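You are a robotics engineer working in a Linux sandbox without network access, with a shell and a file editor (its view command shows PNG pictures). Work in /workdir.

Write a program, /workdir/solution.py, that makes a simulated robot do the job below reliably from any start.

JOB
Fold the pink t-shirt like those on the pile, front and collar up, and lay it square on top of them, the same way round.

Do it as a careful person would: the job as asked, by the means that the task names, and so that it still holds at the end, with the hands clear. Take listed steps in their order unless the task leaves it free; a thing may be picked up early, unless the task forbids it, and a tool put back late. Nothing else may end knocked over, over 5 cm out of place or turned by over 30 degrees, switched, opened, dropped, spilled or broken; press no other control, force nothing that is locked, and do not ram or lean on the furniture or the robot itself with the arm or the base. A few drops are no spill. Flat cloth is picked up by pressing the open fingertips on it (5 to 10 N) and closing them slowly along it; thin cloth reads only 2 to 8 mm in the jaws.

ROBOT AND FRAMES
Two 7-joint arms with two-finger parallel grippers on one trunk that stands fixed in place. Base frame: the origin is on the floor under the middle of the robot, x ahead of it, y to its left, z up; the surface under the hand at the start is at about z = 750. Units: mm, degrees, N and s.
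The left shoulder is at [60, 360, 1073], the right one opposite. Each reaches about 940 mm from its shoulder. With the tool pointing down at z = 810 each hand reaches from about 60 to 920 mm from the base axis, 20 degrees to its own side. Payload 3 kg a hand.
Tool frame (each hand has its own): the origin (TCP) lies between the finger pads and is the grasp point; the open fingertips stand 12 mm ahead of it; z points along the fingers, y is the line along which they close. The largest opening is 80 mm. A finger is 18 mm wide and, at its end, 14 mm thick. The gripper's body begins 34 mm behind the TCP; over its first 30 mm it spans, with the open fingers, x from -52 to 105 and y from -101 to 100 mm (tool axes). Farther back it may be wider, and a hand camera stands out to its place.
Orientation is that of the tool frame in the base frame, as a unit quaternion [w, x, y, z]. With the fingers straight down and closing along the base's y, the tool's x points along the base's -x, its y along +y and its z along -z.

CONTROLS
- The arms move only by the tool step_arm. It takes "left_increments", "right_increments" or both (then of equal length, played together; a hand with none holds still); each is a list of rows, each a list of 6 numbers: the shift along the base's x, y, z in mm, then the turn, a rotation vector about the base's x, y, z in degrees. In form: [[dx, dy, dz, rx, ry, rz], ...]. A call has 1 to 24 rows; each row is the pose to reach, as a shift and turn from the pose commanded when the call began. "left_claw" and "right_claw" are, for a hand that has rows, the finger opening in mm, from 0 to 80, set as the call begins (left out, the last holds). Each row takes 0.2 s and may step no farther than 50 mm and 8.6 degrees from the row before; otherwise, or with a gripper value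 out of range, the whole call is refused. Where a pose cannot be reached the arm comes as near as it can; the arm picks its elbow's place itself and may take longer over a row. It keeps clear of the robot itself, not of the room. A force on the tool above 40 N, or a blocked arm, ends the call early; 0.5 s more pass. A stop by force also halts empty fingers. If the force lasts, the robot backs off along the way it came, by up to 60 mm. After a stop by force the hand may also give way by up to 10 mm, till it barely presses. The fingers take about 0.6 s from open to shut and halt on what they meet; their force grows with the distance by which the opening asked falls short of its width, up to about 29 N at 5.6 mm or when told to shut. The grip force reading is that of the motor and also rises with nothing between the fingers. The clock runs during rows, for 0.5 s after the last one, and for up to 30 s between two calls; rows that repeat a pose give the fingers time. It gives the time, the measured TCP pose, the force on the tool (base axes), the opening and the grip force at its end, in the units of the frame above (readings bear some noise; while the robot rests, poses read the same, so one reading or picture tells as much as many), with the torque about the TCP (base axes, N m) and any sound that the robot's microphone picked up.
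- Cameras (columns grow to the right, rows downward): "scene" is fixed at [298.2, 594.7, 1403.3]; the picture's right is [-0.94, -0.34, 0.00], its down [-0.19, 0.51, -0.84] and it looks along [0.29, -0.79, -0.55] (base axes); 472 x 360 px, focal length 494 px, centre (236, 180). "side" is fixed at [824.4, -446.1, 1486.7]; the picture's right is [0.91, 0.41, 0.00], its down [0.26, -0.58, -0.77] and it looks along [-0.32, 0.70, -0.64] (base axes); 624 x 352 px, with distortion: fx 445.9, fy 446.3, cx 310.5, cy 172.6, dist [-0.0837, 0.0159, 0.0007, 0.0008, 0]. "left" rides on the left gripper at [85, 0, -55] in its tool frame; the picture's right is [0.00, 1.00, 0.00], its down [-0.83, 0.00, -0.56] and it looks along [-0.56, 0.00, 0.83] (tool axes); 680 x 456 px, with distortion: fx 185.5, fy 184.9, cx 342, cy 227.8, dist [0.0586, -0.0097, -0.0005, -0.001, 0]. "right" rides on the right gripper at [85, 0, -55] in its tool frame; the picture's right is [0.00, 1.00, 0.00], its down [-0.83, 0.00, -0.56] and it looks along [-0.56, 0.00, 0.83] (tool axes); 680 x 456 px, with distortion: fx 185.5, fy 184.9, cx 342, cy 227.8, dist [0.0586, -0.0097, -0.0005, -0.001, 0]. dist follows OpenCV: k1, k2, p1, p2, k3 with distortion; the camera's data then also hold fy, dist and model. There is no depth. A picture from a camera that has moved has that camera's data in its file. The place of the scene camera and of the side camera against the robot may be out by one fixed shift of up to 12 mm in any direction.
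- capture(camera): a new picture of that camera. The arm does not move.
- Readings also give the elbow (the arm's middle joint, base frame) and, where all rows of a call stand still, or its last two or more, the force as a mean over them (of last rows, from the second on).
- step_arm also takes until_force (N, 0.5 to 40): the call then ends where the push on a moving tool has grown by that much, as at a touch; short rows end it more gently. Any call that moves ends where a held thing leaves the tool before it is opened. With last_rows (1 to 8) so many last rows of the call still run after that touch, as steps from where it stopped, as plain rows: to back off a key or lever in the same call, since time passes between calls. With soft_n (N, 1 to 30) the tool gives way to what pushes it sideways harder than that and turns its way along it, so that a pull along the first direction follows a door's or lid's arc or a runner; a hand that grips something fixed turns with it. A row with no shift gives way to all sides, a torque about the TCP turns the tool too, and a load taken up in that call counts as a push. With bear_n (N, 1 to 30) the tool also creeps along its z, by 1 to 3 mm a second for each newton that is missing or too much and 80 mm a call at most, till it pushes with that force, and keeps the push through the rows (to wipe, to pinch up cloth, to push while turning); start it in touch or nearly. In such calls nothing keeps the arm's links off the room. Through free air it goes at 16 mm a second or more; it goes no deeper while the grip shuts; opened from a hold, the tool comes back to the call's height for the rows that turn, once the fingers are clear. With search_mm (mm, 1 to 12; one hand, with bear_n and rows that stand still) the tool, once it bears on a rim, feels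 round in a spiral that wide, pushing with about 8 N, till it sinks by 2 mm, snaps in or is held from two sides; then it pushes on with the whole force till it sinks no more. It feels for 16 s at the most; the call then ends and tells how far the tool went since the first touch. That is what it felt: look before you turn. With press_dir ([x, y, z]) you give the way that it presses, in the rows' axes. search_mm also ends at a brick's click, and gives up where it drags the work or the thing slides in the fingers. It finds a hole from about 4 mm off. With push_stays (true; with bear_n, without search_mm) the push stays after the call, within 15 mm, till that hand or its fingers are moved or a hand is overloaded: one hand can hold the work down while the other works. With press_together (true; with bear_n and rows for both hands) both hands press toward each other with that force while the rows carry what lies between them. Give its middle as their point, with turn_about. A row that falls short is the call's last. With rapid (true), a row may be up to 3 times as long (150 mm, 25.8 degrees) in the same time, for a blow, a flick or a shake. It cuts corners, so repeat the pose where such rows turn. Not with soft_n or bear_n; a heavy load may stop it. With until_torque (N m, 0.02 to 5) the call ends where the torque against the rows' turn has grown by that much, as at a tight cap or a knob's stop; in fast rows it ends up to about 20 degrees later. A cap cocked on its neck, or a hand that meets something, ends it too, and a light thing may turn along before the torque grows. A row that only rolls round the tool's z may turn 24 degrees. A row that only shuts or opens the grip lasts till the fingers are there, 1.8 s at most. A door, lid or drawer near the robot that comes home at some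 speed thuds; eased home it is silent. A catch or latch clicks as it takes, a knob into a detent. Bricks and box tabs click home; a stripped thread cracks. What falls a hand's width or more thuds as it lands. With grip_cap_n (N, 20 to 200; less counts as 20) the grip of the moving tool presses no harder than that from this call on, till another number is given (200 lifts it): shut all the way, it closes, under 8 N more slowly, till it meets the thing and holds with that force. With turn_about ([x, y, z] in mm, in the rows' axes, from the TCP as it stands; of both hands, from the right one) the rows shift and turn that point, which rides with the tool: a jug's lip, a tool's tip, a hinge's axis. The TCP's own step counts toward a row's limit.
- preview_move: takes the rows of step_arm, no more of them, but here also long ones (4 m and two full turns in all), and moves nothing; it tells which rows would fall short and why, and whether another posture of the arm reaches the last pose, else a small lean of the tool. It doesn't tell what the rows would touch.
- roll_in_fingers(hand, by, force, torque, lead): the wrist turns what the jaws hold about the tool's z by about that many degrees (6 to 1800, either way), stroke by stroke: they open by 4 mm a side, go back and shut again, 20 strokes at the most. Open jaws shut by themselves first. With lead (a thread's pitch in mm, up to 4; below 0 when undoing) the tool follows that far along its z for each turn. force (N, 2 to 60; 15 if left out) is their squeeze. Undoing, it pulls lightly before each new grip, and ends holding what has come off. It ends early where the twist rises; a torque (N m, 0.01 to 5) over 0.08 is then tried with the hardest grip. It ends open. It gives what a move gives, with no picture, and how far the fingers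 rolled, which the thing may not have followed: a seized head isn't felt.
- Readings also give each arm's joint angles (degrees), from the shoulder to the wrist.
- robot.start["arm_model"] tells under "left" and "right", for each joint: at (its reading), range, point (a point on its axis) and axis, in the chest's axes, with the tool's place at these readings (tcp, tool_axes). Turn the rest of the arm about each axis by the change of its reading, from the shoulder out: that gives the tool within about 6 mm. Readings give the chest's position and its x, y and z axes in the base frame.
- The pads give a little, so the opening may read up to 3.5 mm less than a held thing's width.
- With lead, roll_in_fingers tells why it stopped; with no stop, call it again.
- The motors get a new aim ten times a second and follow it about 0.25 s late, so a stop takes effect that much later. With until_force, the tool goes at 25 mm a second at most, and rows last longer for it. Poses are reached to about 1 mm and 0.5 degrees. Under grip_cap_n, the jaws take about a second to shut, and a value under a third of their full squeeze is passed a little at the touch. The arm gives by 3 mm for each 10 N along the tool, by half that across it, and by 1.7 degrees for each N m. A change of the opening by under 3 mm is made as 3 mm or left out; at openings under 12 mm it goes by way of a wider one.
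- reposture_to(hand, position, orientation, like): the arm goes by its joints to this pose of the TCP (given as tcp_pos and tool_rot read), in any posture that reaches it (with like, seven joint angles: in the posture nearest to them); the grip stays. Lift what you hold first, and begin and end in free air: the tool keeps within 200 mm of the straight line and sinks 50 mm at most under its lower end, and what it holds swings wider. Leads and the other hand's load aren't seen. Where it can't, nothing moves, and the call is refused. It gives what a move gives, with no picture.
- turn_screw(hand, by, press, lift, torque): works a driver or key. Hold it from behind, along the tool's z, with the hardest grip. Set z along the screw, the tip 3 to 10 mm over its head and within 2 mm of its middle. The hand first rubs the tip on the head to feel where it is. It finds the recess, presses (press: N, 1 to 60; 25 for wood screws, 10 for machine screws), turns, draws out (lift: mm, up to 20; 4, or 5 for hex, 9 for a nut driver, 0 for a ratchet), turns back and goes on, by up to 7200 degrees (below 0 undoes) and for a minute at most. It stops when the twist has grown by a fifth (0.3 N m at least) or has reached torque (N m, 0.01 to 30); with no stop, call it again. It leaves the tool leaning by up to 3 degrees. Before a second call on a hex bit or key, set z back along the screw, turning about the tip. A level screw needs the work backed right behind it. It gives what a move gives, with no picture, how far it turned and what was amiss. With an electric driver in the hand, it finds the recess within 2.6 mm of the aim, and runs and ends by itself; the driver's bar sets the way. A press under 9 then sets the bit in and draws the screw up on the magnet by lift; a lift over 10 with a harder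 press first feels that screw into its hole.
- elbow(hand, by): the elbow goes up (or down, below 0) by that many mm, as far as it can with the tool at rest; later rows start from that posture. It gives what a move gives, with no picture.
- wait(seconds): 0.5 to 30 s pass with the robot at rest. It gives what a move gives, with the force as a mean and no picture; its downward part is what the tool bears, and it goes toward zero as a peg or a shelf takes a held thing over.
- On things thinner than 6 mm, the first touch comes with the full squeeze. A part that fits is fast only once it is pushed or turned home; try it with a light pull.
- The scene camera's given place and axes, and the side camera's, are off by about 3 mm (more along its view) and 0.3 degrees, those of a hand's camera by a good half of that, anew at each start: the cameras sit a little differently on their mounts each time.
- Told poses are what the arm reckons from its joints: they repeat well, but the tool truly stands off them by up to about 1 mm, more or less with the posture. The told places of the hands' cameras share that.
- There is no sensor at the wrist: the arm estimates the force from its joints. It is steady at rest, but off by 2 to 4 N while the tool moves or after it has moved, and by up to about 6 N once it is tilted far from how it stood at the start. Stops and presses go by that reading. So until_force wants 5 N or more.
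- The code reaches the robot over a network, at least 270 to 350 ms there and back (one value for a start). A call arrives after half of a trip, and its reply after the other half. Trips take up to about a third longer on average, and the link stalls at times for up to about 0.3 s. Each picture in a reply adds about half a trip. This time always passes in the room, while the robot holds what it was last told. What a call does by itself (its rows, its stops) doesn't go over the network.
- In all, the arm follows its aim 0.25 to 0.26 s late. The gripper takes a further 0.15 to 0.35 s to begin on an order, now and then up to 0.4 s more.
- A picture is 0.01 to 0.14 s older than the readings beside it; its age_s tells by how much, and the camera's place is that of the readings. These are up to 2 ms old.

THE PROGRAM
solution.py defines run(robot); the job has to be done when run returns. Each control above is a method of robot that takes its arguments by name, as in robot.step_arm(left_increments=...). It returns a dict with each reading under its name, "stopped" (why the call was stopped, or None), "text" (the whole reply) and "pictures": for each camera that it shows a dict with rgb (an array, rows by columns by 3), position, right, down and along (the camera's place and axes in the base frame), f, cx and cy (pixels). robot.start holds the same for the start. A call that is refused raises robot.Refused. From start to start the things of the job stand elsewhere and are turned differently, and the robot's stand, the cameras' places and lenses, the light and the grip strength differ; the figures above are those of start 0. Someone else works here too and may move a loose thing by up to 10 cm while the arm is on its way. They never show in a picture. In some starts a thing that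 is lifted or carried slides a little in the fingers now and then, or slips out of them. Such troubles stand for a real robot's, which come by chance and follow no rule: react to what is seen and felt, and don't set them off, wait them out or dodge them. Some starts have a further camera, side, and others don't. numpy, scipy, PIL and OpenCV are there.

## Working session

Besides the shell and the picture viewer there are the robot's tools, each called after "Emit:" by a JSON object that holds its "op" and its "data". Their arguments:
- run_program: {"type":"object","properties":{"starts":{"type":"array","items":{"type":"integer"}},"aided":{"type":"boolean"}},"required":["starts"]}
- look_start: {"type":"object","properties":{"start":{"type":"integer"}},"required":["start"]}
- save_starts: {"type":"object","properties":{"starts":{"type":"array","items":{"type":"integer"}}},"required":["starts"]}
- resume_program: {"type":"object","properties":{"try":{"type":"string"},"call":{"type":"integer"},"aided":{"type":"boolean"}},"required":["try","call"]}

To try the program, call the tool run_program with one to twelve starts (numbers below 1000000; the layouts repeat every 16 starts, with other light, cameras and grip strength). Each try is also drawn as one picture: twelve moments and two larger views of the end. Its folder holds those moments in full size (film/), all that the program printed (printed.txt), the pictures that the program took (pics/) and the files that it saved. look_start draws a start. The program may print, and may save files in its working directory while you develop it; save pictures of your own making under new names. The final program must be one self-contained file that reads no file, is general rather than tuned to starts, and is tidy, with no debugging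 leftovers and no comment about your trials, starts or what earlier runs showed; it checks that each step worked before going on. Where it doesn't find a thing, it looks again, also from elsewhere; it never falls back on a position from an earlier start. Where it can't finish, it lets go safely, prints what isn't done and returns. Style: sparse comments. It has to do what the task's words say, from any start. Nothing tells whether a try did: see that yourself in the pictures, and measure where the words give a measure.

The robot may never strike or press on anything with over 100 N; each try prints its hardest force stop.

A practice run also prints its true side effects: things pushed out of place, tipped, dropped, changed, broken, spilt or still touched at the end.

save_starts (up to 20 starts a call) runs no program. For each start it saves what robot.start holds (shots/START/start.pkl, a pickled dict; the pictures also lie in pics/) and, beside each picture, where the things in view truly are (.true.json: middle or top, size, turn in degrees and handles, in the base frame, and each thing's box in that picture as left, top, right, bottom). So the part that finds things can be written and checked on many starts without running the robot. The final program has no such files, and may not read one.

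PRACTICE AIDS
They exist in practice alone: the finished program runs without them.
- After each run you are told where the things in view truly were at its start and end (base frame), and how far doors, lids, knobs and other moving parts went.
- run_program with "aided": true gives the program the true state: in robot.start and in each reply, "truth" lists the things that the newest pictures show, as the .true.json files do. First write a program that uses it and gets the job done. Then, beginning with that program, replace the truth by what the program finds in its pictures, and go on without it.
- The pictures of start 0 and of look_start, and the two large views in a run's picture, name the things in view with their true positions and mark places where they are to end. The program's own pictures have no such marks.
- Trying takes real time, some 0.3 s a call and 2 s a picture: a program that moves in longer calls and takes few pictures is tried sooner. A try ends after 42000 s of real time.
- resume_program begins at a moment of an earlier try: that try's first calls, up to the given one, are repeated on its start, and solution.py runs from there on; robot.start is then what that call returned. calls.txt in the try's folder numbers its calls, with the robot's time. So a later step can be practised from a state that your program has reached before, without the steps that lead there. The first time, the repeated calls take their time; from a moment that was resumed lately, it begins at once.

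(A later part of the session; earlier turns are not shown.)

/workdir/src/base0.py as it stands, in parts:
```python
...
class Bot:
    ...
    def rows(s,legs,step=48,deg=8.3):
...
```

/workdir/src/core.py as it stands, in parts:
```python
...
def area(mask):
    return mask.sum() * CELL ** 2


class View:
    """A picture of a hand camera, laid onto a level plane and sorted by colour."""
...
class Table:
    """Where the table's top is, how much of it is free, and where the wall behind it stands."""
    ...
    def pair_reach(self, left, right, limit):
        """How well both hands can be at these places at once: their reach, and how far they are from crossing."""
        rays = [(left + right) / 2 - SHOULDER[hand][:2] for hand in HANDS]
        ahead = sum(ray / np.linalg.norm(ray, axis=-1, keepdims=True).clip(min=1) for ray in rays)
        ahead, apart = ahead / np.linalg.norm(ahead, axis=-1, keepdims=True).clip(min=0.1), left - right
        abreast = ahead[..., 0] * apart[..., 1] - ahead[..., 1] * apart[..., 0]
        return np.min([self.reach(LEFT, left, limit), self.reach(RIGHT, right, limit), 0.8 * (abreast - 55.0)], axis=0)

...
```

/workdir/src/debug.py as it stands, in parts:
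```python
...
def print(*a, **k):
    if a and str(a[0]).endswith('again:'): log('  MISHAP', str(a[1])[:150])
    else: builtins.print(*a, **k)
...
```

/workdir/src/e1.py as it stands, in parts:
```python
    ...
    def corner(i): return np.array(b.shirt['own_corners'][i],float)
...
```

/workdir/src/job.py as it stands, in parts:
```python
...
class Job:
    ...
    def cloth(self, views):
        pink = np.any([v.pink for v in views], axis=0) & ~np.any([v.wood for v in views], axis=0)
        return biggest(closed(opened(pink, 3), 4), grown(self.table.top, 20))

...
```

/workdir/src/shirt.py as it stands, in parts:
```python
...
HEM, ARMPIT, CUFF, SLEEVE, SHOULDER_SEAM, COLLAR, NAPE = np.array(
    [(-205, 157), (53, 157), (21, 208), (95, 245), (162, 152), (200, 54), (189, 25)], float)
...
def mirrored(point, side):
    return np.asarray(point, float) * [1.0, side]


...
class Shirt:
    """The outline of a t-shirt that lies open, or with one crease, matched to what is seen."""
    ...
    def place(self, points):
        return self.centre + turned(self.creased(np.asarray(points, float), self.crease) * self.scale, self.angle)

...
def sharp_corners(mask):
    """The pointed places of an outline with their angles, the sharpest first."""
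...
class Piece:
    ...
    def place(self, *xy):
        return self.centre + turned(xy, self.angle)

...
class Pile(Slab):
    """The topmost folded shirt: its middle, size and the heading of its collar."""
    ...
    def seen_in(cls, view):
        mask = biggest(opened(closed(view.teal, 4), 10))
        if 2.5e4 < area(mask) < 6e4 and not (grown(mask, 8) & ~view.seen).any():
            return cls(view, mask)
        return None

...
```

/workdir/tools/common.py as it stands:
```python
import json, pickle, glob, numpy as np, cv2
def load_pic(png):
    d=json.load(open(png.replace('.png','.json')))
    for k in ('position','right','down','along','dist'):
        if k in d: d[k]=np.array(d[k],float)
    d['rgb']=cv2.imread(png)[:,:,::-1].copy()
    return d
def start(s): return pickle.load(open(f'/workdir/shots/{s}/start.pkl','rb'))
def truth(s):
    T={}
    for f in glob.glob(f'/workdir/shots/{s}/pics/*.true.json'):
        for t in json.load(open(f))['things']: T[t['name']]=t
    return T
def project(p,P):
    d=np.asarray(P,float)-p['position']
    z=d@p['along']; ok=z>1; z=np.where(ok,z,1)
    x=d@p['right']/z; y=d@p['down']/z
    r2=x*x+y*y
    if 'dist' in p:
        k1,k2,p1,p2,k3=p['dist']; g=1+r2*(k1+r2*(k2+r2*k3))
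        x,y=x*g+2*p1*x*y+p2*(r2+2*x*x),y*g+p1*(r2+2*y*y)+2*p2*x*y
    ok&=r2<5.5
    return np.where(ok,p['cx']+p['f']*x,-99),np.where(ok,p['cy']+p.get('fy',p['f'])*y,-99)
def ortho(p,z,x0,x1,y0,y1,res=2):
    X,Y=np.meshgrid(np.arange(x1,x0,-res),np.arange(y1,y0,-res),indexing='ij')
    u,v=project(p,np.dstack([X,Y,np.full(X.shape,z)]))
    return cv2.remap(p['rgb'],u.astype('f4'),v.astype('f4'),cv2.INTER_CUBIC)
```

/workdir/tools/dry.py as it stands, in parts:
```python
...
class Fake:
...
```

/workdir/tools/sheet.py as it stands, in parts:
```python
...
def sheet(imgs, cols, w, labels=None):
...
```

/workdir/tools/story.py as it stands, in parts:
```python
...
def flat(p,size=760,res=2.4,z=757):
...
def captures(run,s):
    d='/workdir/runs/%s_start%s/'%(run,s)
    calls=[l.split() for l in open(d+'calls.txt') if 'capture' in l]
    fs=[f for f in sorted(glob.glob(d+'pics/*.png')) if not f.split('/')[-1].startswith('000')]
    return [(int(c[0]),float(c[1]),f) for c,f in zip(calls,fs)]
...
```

View /workdir/v/b.png

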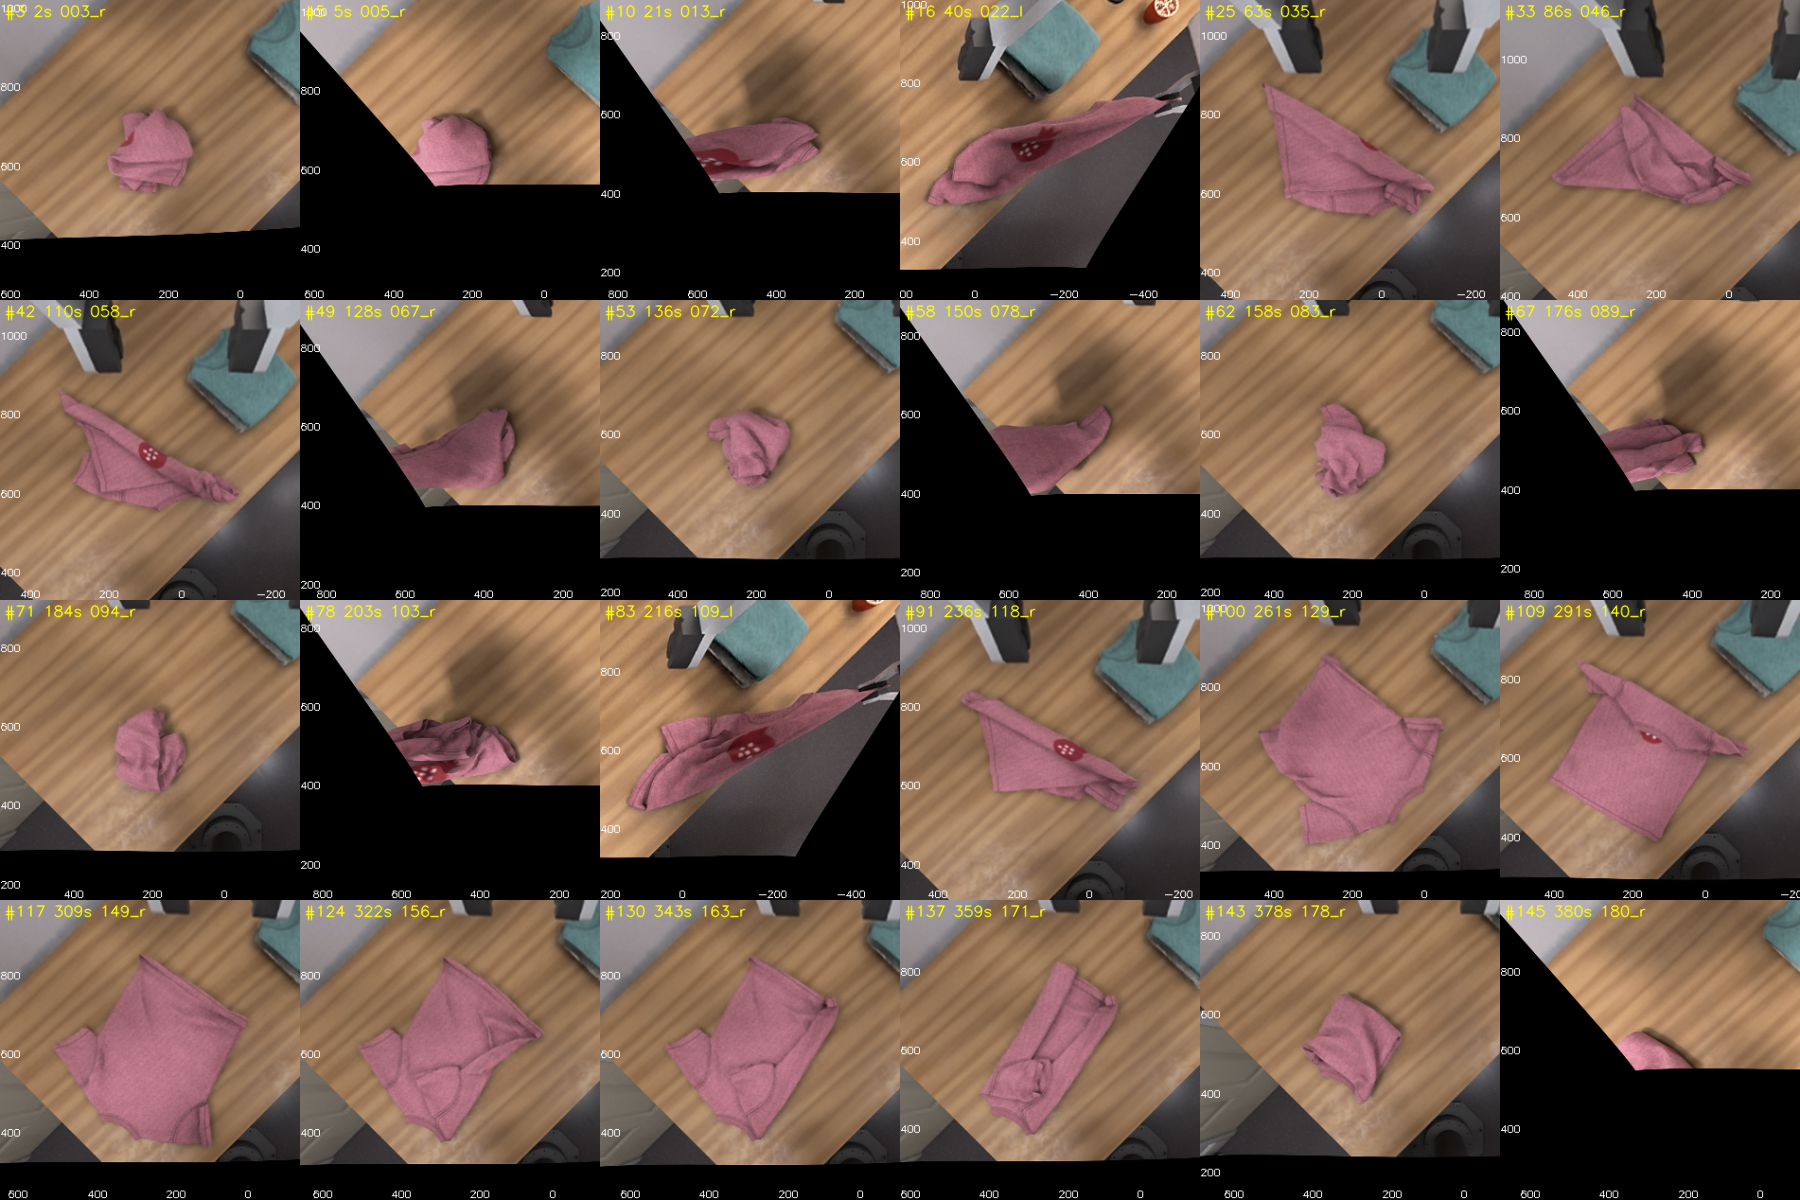

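View /workdir/v/a.png

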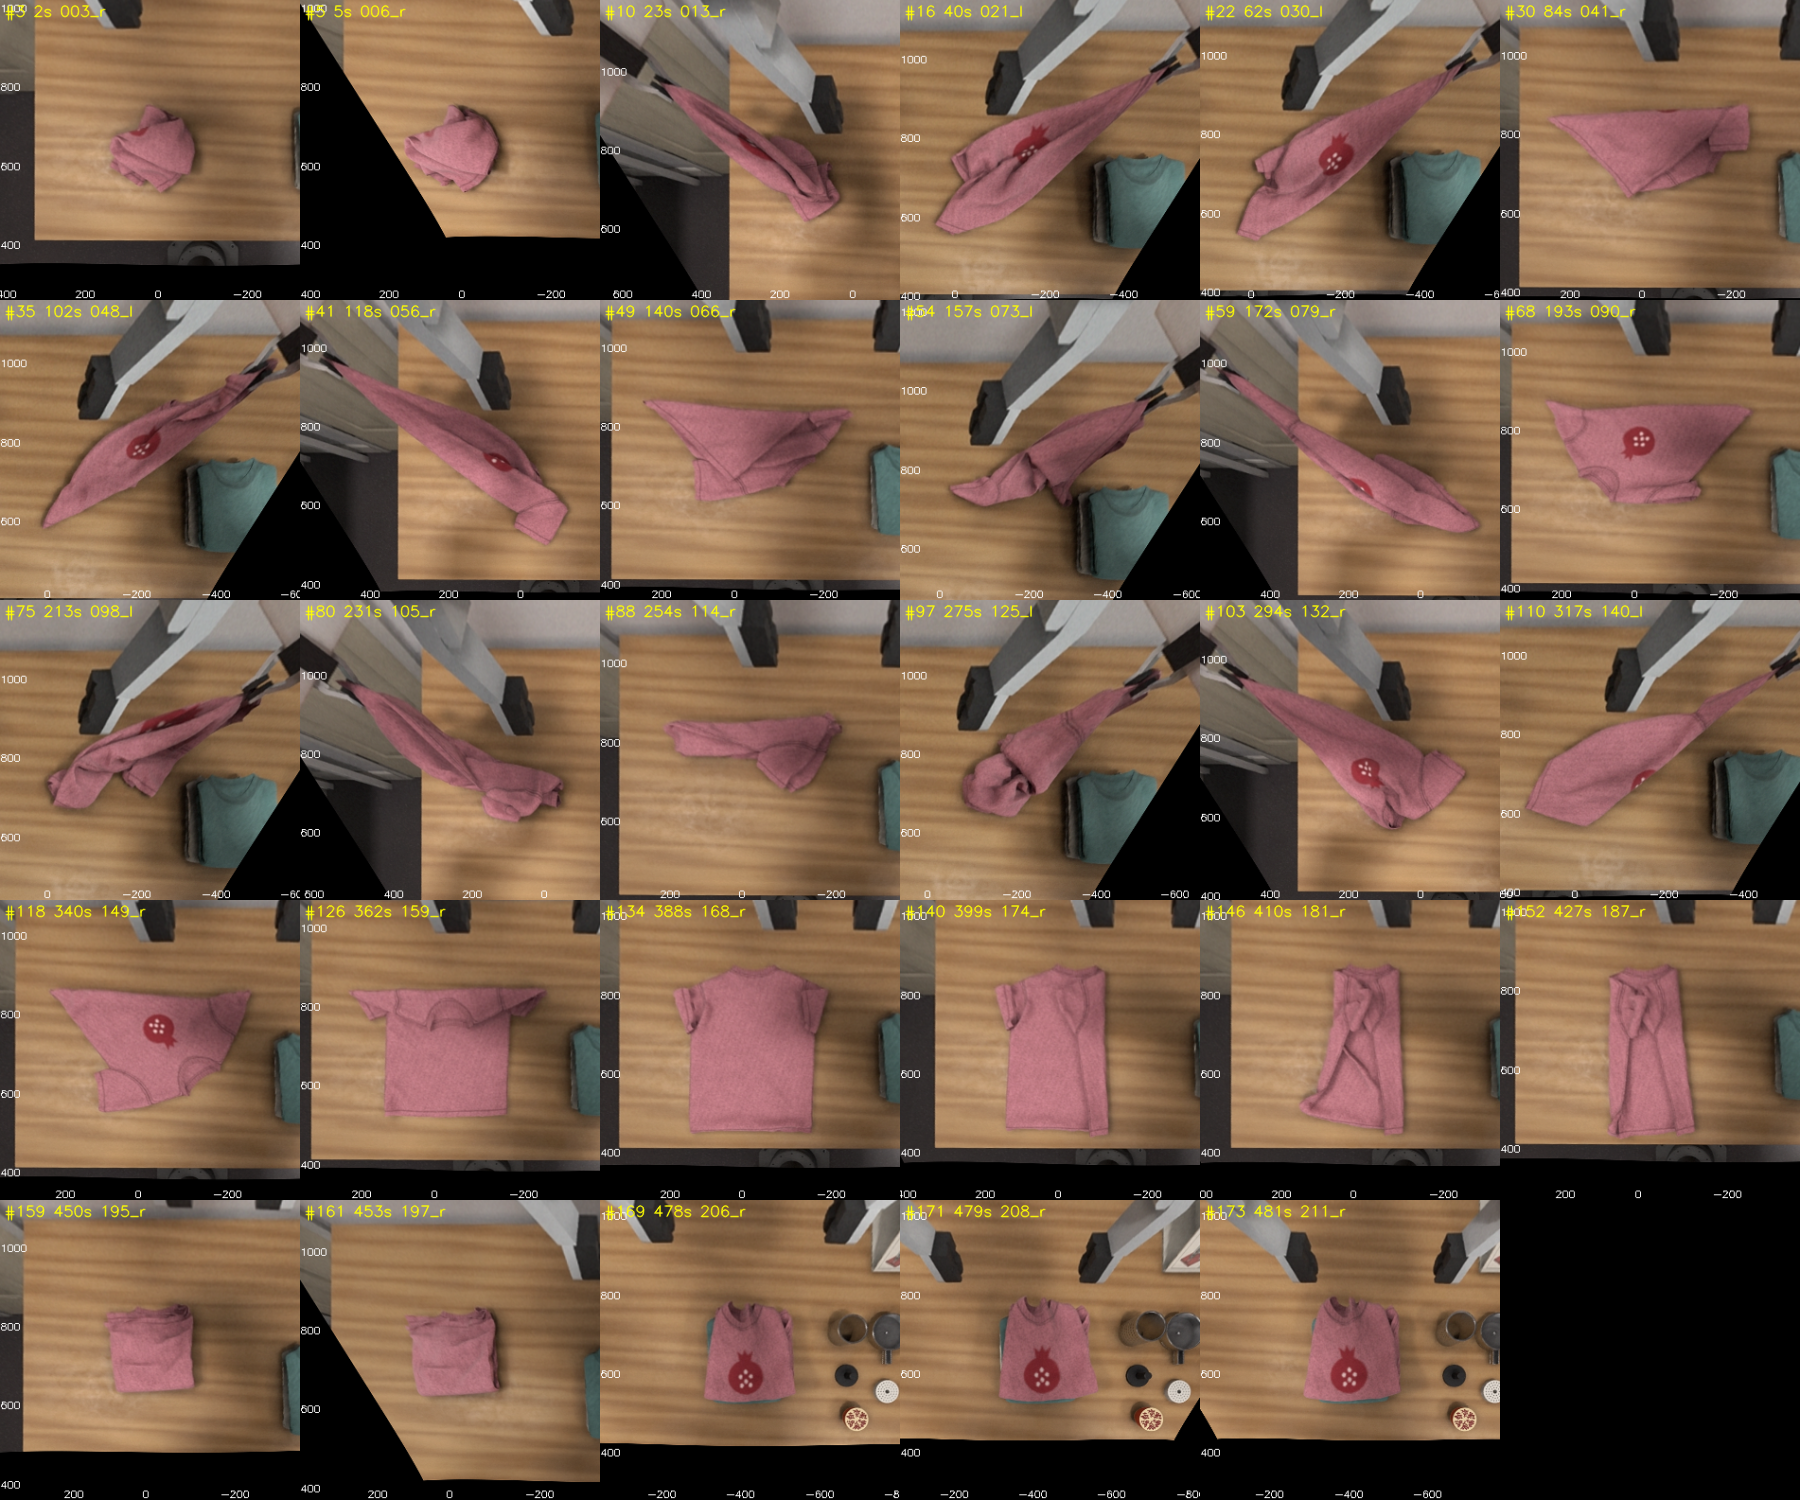

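```bash
cd /workdir; echo; cat tools/decide.py; echo; cat tools/dry.py; cat src/ghost.py; cat src/inject.py; cat src/real1.py
```

```text
# decide.py RUNS: cache masks of all spreading decisions
import sys,re,glob,pickle,os
sys.path.insert(0,'/workdir/tools')
from multiprocessing import Pool
exec(''.join(open('/workdir/src/%s.py'%n).read() for n in('core','shirt','job')))
def one(d):
    s=int(d.split('start')[1]); st=pickle.load(open('/workdir/shots/%d/start.pkl'%(s%16),'rb'))
    V=lambda n:[pickle.load(open(d+f,'rb')) for f in ('/cap%03d_left.pkl'%(n-1),'/cap%03d_right.pkl'%n)]
    j=Job.__new__(Job); j.table=Table([View(st['pictures'][h]) for h in HANDS]+[View(c[0]) for c in V(3)])
    L=open(d+'/log.txt').read().split('\n'); out=[]; prev=''
    for i,l in enumerate(L):
        m=re.match(r'#(\d+) cap right',l)
        if m: n=int(m[1])
        m=re.match(r'#(\d+) (\S+) t=([\d.]+)',l)
        if m:
            t=float(m[3])
            if not m[2].startswith('look'): prev=m[2]
        if l.startswith('  SHIRT') and n>5 and os.path.exists(d+'/cap%03d_left.pkl'%(n-1)):
            nxt=next((x.split()[1] for x in L[i:] if x.startswith('#')),'')
            nx2=next((x.split()[1] for x in L[i:] if 'pinch<' in x and not 'press' in x),'')
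            c=V(n); j.views=[View(x[0]) for x in c]; m=j.cloth(j.views)
            if area(m)<8000: continue
            sh=Shirt(m)
            out.append(dict(run=d,start=s,n=n,t=t,prev=prev,nxt=nx2,shirt=sh.__dict__,truth=c[1][1],front=j.front_up(m),table=j.table.__dict__))
    return out
if __name__=='__main__':
    ds=[d for r in sys.argv[1:] for d in sorted(glob.glob('/workdir/runs/%s_*'%r))]
    with Pool(6) as p: R=sum(p.map(one,ds),[])
    pickle.dump(R,open('/workdir/v/decide.pkl','wb')); print(len(R))

# dry run of solution.py against a fake robot that only checks the call format
import sys, runpy, numpy as np
sys.path.insert(0,'/workdir/tools')
from common import *
from scipy.spatial.transform import Rotation as Rot
class Fake:
    class Refused(Exception): pass
    def __init__(s,n):
        s.pile={0:(540,-415),12:(540,-415),1:(640,-415),2:(540,-664),3:(540,-664),5:(540,-714),6:(590,-614),7:(540,-614),9:(590,-664),10:(490,-614),11:(490,-614),14:(490,-614),13:(640,-614),15:(640,-664),4:(958,-53),8:(887,-124)}[n%16]; n%=16; s.start=start(n); s.start['truth']=list(truth(n).values()); s.st={k:v for k,v in s.start.items() if k not in('pictures',)}
    def step_arm(s,**a):
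        k=3 if a.get('rapid') else 1; n=set()
        for h in('left','right'):
            if h+'_increments' not in a: assert h+'_claw' not in a; continue
            rows=np.array(a[h+'_increments']); assert 1<=len(rows)<=24; n.add(len(rows))
            P=np.vstack([np.zeros(6),rows])
            assert np.linalg.norm(np.diff(P[:,:3],axis=0),axis=1).max()<=50*k
            Rr=Rot.from_rotvec(P[:,3:],degrees=True); assert np.degrees((Rr[1:]*Rr[:-1].inv()).magnitude()).max()<=8.6*k
            s.st[h+'_tcp_pos']=list(np.array(s.st[h+'_tcp_pos'])+rows[-1,:3])
            q=s.st[h+'_tool_rot']; q=(Rr[-1]*Rot.from_quat(q[1:]+q[:1])).as_quat(); s.st[h+'_tool_rot']=[q[3],q[0],q[1],q[2]]
            if h+'_claw' in a: s.st[h+'_finger_gap']=max(3,a[h+'_claw'])
        assert len(n)==1
        s.st['t']+=0.2*n.pop()+0.85
        return dict(s.st)
    def preview_move(s,**a): return {'text':'ok'}
    def capture(s,camera,**k):
        s.st['t']+=.5
        return dict(stopped=None,truth=s.start['truth'],pictures=s.start['pictures'])
if __name__=='__main__':
    import os
    for n in sys.argv[1:]: os.environ['START']=n; runpy.run_path('/workdir/solution.py')['run'](Fake(int(n)))

# free-air rehearsal: the cloth is imagined, the arms are real
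import copy
def setup(spy):
    global TABLE_Z
    rng = np.random.default_rng(START); G = {'front': (START // 16) % 2 == 1, 'mask': None}
    if START >= 64: return probe(spy)
    def return_pile(s):
        s.view_from_above(s.home, 40, s.push_pile(s.home - s.pile.centre)); s.pile.centre, s.home = s.home, None
    Job.return_pile = return_pile
    variant(); TAIL = [150, 300, 250][START % 3]
    def shape(centre, angle, creases):
        pts = places(Shirt.DEPTH > 0) - Shirt.ANCHOR
        for c in creases: pts = Shirt.creased(pts, c)
        m = np.zeros(Shirt.DEPTH.shape, bool); ij = np.round(cells(centre + turned(pts, angle))).astype(int)
        m[ij[:, 0].clip(0, m.shape[0] - 1), ij[:, 1].clip(0, m.shape[1] - 1)] = True
        return closed(m, 4)
    old_place = Table.best_place
    def bp(s, *a):
        r = old_place(s, *a); G['place'] = r; return r
    Table.best_place = bp
    real_cloth, real_survey, real_pile = Job.cloth, Job.survey, Job.find_pile
    def cloth(s, views):
        w = [f.name for f in traceback.extract_stack()]
        if 'survey' in w: return real_cloth(s, views)
        _, c, a = G['place']
        if 'take_lowest_point' in w: return drawn(c + turned([(TAIL, 0), (TAIL + 70, 70), (590, 70), (590, -70), (TAIL + 70, -70)], a))
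        if 'put_down' in w or 'make_room' in w: return drawn(s.spot + [(90, 90), (90, -90), (-90, -90), (-90, 90)])
        if 'stretch_and_lay' in w: return shape(c + turned((-85, 0), a), a + 4, [(0, 90)])
        if 'lay_by_hem' in w: G['front'] = False; G['cr'] = []; return shape(c, a, [])
        if 'fold_side' in w:
            G['n'] = G.get('n', 0) + 1
            G['cr'].append((G['side'] * 90, 88))
            return shape(c, a, G['cr'])
        if 'fold_half' in w: return shape(c, a, G['cr'] + [(180, 16) if G['in'] @ direction(a) > 0 else (0, -16)])
        return drawn(s.pile.centre + rng.uniform(-5, 5, 2) + turned([(110, 90), (110, -90), (-110, -90), (-110, 90)], s.pile.angle + rng.uniform(-3, 3)))
    Slab.furrows = lambda s, v: G.setdefault('fu', [0.0] * 9 + [0.5, 0.5] * (START // 32)).pop()
    Job.cloth = cloth; Job.front_up = lambda s, m: G['front'] or any(f.name == 'flaws' for f in traceback.extract_stack())
    fs, fo = Job.fold_side, Job.fold
    def fold_side(s, shirt, side, *a): G['side'] = side; return fs(s, shirt, side, *a)
    def fold(s, folds, *a): G['in'] = folds[0][2] - folds[0][0].xy; return fo(s, folds, *a)
    Job.fold_side, Job.fold = fold_side, fold
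    after(View, '__init__', lambda v, r, *a: any(f.name == 'flaws' for f in traceback.extract_stack()) and v.teal.fill(False))
    spy.cap = 175
    Slab.crest = lambda s, p: 80; Slab.collar_offset = lambda s, v: 0
    def find_pile(s, near=None, hand=None):
        if s.pile is not None:
            s.view_from_above(near, 30, hand); s.pile = copy.copy(s.pile); s.pile.centre = np.array(near); s.pile.mask = drawn(s.pile.corners())
        if s.pile is None:
            try: real_pile(s, near)
            except Trouble:
                if REAL: raise
                s.pile = Pile.__new__(Pile); s.pile.centre = np.array(spy.r.pile[:2]); s.pile.angle = 46.0 if START % 16 in (4, 8) else 1.0; s.pile.size = np.array([221., 186]); s.pile.mask = drawn(s.pile.centre + [(105, 86), (105, -86), (-105, -86), (-105, 86)])
            global at
            at = lambda xy, height: np.array([xy[0], xy[1], TABLE_Z + height + (72 if REAL else 0)])
    Job.find_pile = find_pile
    Arms.force = lambda s, h: np.array([0, 0, 8.0])
    Arms.gap = lambda s, h: max(4.0, s.last[h + '_finger_gap'])
    mv = Arms.move
    def move(s, legs, *a, **k):
        if 'until_force' in k: legs = [({h: s.shifted(h, (0.2 if START % 2 else 0.01) * (p[0] - s.pos(h))) for h, p in legs[0][0].items()}, 5)]; k = {}
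        bad = [(h, np.round(r[h][0]), round(slack(h, *r[h]))) for r in s.rows(legs, 40) for h in HANDS if slack(h, *r[h]) < 0]
        if bad: log('  SLACK', min(bad, key=lambda b: b[2]))
        why = mv(s, legs, *a, **k)
        if why: log('  WHY', why[:100], {h: np.array(s.last[h + '_joint angles']).round().tolist() for h in HANDS})
        if why and 'force' in why: raise Cap()
    Arms.move = move

def piles(s, tag):
    r = s.arms.robot.capture(camera=RIGHT); r2 = s.arms.robot.capture(camera=LEFT)
    log(tag, [(t['name'][7:12], t['centre'], t['yaw'], t['tilt']) for t in r['truth'] + r2['truth'] if 'folded teal' in t['name']])
def probe(spy):
    def work(s):
        s.survey(); s.find_pile(s.teal_spot(s.views)); piles(s, 'before')
        s.draw_pile(RIGHT, 90.0); piles(s, 'dragged')
        s.return_pile(); piles(s, 'pushed')
    Job.work = work; spy.cap = 70

_setup = setup
def setup(spy):
    _setup(spy); spy.cap = 215 if START >= 16 else 175
    if START < 16: return
    old, seen = Job.check_hold, []
    def check_hold(s, hands):
        w = traceback.extract_stack()[-2].name; want = ['lay_by_hem', 'stretch_and_lay', 'stack'][START // 16 - 1]
        if w == want and not seen: seen.append(1); raise Blocked('injected')
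        old(s, hands)
    Job.check_hold = check_hold
    cl = Job.cloth
    def cloth(s, views):
        if 'recover' in [f.name for f in traceback.extract_stack()]: return drawn(s.table.roomy_place(s.spot) + [(90, 90), (90, -90), (-90, -90), (-90, 90)])
        return cl(s, views)
    Job.cloth = cloth

after(Slab, 'crest', lambda s, r, *a: log('  crest', r))
after(Slab, 'collar_offset', lambda s, r, *a: log('  collar', r))
def setup(spy):
    variant(); spy.cap = 300
    def finish(s, hand):
        s.stroke(hand); flaws = s.flaws(hand)
        if s.home is not None and (not flaws or spy.t > 215):
            spy.cap += 25; s.return_pile()
        if flaws and spy.t > 215: raise Cap()
        return flaws
    Job.finish = finish
    old = Job.stack
    def stack(s, p):
        spy.cap = max(spy.cap, spy.t + 55); return old(s, p)
    Job.stack = stack
```

```bash
cd /workdir; cat > tools/rows.py <<'E'
# rows.py RUN first count starts: looks first..first+count of each start, one row each
import sys; sys.path.insert(0,'/workdir/tools')
from story import *
run,first,count=sys.argv[1],int(sys.argv[2]),int(sys.argv[3]); ims=[];names=[]
for s in sys.argv[4:]:
    C=captures(run,s); keep=[c for i,c in enumerate(C) if not(i+1<len(C) and C[i+1][0]==c[0]+1)][first:first+count]
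    ims+=[flat(load_pic(f),700,3) for _,_,f in keep]+[None]*(count-len(keep)); names+=['%s #%d %ds'%(s,n,t) for n,t,f in keep]+['']*(count-len(keep))
cv2.imwrite('/workdir/v/a.png',sheet(ims,count,1800//count if count>7 else 250,names))
E
python tools/rows.py 025 2 10 192 194 195 197 198 199 202 203; (python tools/decide.py 020 021 023 > v/decide.log 2>&1 &) ; nproc
```

```text
2
```

View /workdir/v/a.png

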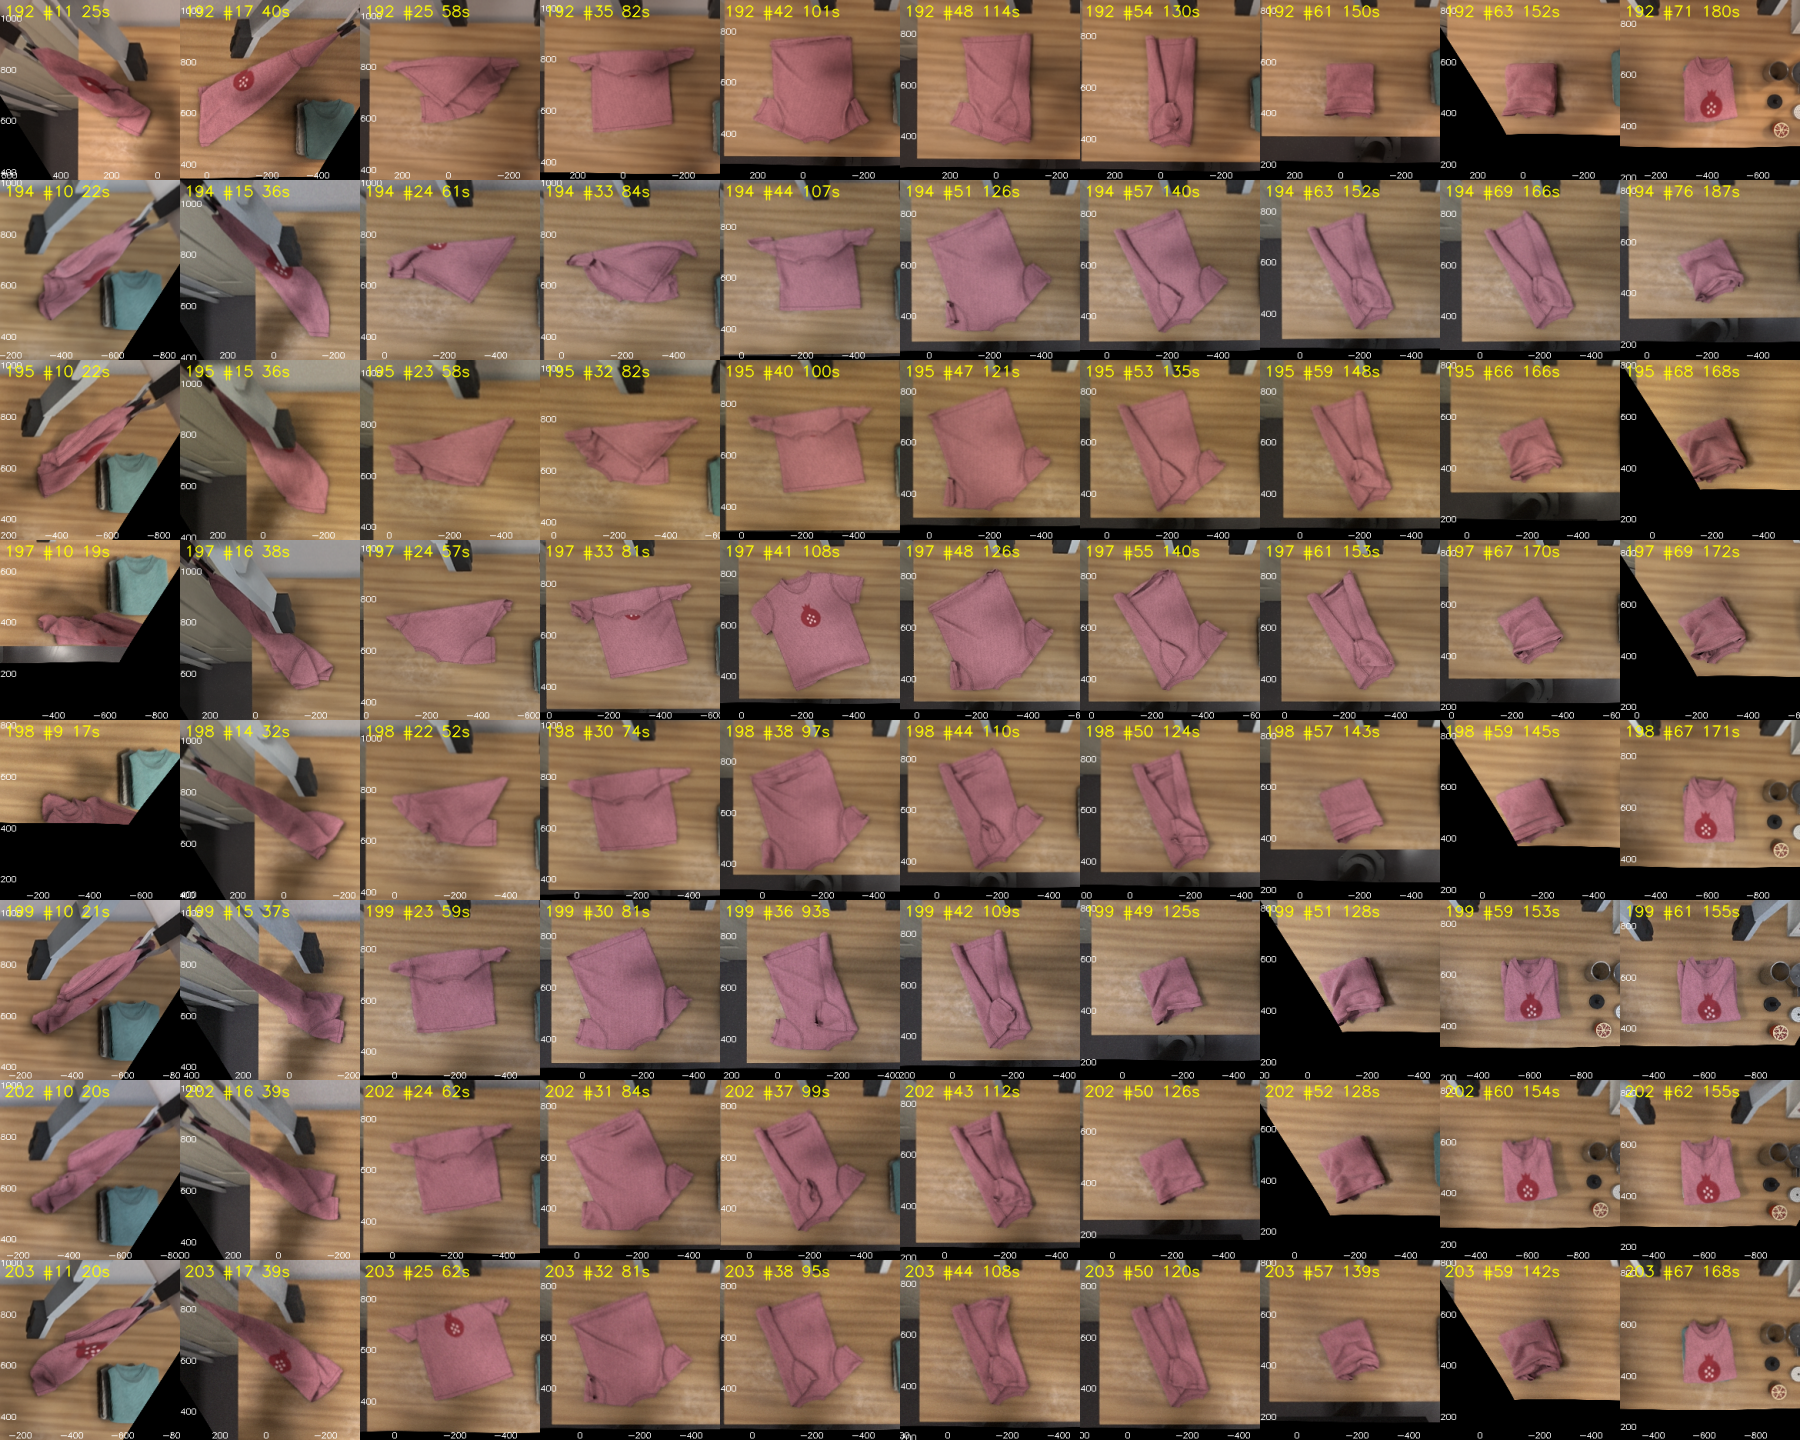

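```bash
cd /workdir; cat > tools/why.py <<'E'
# why.py RUN start:call ... : the spreading decision on the pictures of a clean run
import sys,os; sys.path.insert(0,'/workdir/tools')
from story import captures, load_pic, glob, pickle
from dry import Fake
exec(''.join(open('/workdir/src/%s.py'%n).read() for n in('core','shirt','job')))
JOBS={}
def pair(run,s,n):
    C={c[0]:c[2] for c in captures(run,s)}; return [View(load_pic(C[k])) for k in (n-1,n)]
def job(run,s):
    if (run,s) not in JOBS:
        j=Job(Fake(int(s))); d='/workdir/runs/%s_start%s/pics/'%(run,s)
        j.table=j.arms.table=Table([View(load_pic(d+'000_%s.png'%h)) for h in HANDS]+pair(run,s,3))
        j.pile=Pile.seen_in(View(load_pic(captures(run,s)[2][2]),32)); JOBS[run,s]=j
    return JOBS[run,s]
def state(run,a):
    s,n=a.split(':'); j=job(run,s); j.views=pair(run,s,int(n)); return j,Shirt(j.cloth(j.views))
if __name__=='__main__':
  for a in sys.argv[2:]:
    j,sh=state(sys.argv[1],a); m=sh.mask
    print(a,'err %.1f area %d'%(sh.error,area(m)/1e3),'crease',sh.crease.round(),'corners',[(t.round().astype(int).tolist(),int(g)) for t,g in sharp_corners(m)])
    for name,p in(('hem',HEM),('slv',SLEEVE)):
        c=[sh.corner(mirrored(p,side)) for side in(1,-1)]
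        print('    ',name,[(sh.place(mirrored(p,side)).round().astype(int).tolist(),None if x is None else x.round().astype(int).tolist()) for side,x in zip((1,-1),c)],
          '' if any(x is None for x in c) else 'margin %d dist %d'%(max(j.table.pair_reach(*c,860),j.table.pair_reach(*c[::-1],860)),np.linalg.norm(c[0]-c[1])))
E
python tools/why.py 025 193:30 193:49 193:68 193:88 196:23 196:133 196:141 200:25 200:33 200:42 200:91 200:100 201:23 201:32 201:51 201:144 201:154; cat v/decide.log
```

```text
193:30 err 8.1 area 74 crease [132.  -6.] corners [([841, 260], 51), ([874, -246], 93), ([764, -244], 107), ([850, 212], 113)]
     hem [([618, 11], None), ([832, 240], [839, 260])] 
     slv [([766, -249], None), ([628, 62], None)] 
193:49 err 6.1 area 78 crease [ 43. -23.] corners [([864, 250], 49), ([838, -276], 61), ([616, 120], 102), ([868, 202], 109)]
     hem [([851, 232], [863, 250]), ([624, 29], None)] 
     slv [([612, 115], [615, 120]), ([759, -251], None)] 
193:68 err 6.9 area 91 crease [215.  21.] corners [([874, 248], 55), ([851, -278], 70), ([631, -139], 93), ([869, 203], 116)]
     hem [([816, -259], [845, -278]), ([622, 26], None)] 
     slv [([614, -135], [630, -137]), ([825, 245], None)] 
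193:88 err 42.3 area 49 crease [  0. 400.] corners [([846, -226], 91), ([832, 208], 101)]
     hem [([825, -234], None), ([989, -20], None)] 
     slv [([574, -138], None), ([830, 197], None)] 
196:23 err 13.6 area 64 crease [343.   3.] corners [([900, 432], 46), ([642, 2], 102), ([582, 74], 108), ([634, 366], 108)]
     hem [([638, 377], None), ([573, 60], None)] 
     slv [([891, 424], None), ([576, 62], None)] 
196:133 err 38.6 area 55 crease [  0. 400.] corners [([876, 427], 77), ([621, 69], 99), ([605, 323], 105)]
     hem [([602, 351], None), ([625, 82], None)] 
     slv [([853, 448], None), ([888, 28], None)] 
196:141 err 9.1 area 118 crease [ 94. 168.] corners [([791, 46], 92), ([694, 494], 93), ([451, 265], 101), ([922, 312], 109)]
     hem [([930, 326], [921, 313]), ([681, 487], [698, 494])] margin -232 dist 286
     slv [([741, 102], None), ([458, 295], [450, 264])] 
200:25 err 6.4 area 72 crease [44. -8.] corners [([874, 310], 56), ([617, -114], 86), ([552, -67], 87)]
     hem [([855, 309], [873, 311]), ([555, 219], None)] 
     slv [([603, 279], [600, 255]), ([550, -69], [558, -75])] margin 214 dist 332
200:33 err 7.8 area 68 crease [312.  -3.] corners [([693, -36], 61), ([700, 462], 73), ([904, 252], 105)]
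     hem [([899, 235], None), ([713, 465], [705, 462])] 
     slv [([734, -5], [710, -30]), ([896, 279], None)] 
200:42 err 48.5 area 55 crease [  0. 400.] corners [([851, 323], 44), ([602, -126], 77), ([809, 303], 87), ([633, 284], 108)]
     hem [([872, 28], None), ([828, 295], None)] 
     slv [([630, -88], None), ([562, 328], None)] 
200:91 err 43.0 area 59 crease [  0. 400.] corners [([831, 337], 46), ([611, -106], 78), ([538, -46], 97), ([592, 256], 110), ([828, 291], 117)]
     hem [([859, 38], None), ([805, 302], None)] 
     slv [([622, -88], None), ([537, 325], None)] 
200:100 err 6.4 area 123 crease [190. 188.] corners [([884, 268], 87), ([715, -21], 89), ([687, 434], 90), ([404, 312], 104)]
     hem [([878, 244], [883, 271]), ([639, 399], None)] 
     slv [([714, -17], [705, -26]), ([410, 313], [405, 315])] margin 57 dist 454
201:23 err 45.1 area 57 crease [  0. 400.] corners [([831, -500], 45), ([610, -318], 96), ([832, -451], 109), ([753, 5], 109), ([697, -5], 110)]
     hem [([805, -449], None), ([948, -220], None)] 
     slv [([546, -375], None), ([770, -19], None)] 
201:32 err 7.1 area 115 crease [266. 134.] corners [([899, -369], 74), ([655, -469], 83), ([828, -38], 93), ([462, -186], 104)]
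     hem [([642, -451], [657, -470]), ([865, -369], None)] 
     slv [([467, -205], [463, -183]), ([728, -99], None)] 
201:51 err 4.7 area 78 crease [228.   3.] corners [([844, -494], 54), ([676, -6], 111), ([843, -447], 115), ([576, -325], 116), ([760, 2], 116)]
     hem [([832, -485], [843, -494]), ([572, -284], None)] 
     slv [([573, -332], None), ([667, 0], [693, 3])] 
201:144 err 8.0 area 78 crease [139.  11.] corners [([751, 15], 55), ([857, -499], 72), ([596, -198], 90)]
     hem [([594, -325], None), ([740, -9], [754, 16])] 
     slv [([804, -512], None), ([568, -225], [592, -208])] 
201:154 err 5.9 area 102 crease [17. 90.] corners [([803, -45], 88), ([904, -292], 88), ([540, -112], 100), ([528, -438], 108)]
     hem [([815, -52], [798, -42]), ([536, -116], [539, -114])] margin 19 dist 268
     slv [([898, -216], None), ([528, -442], [534, -445])] 
166
```

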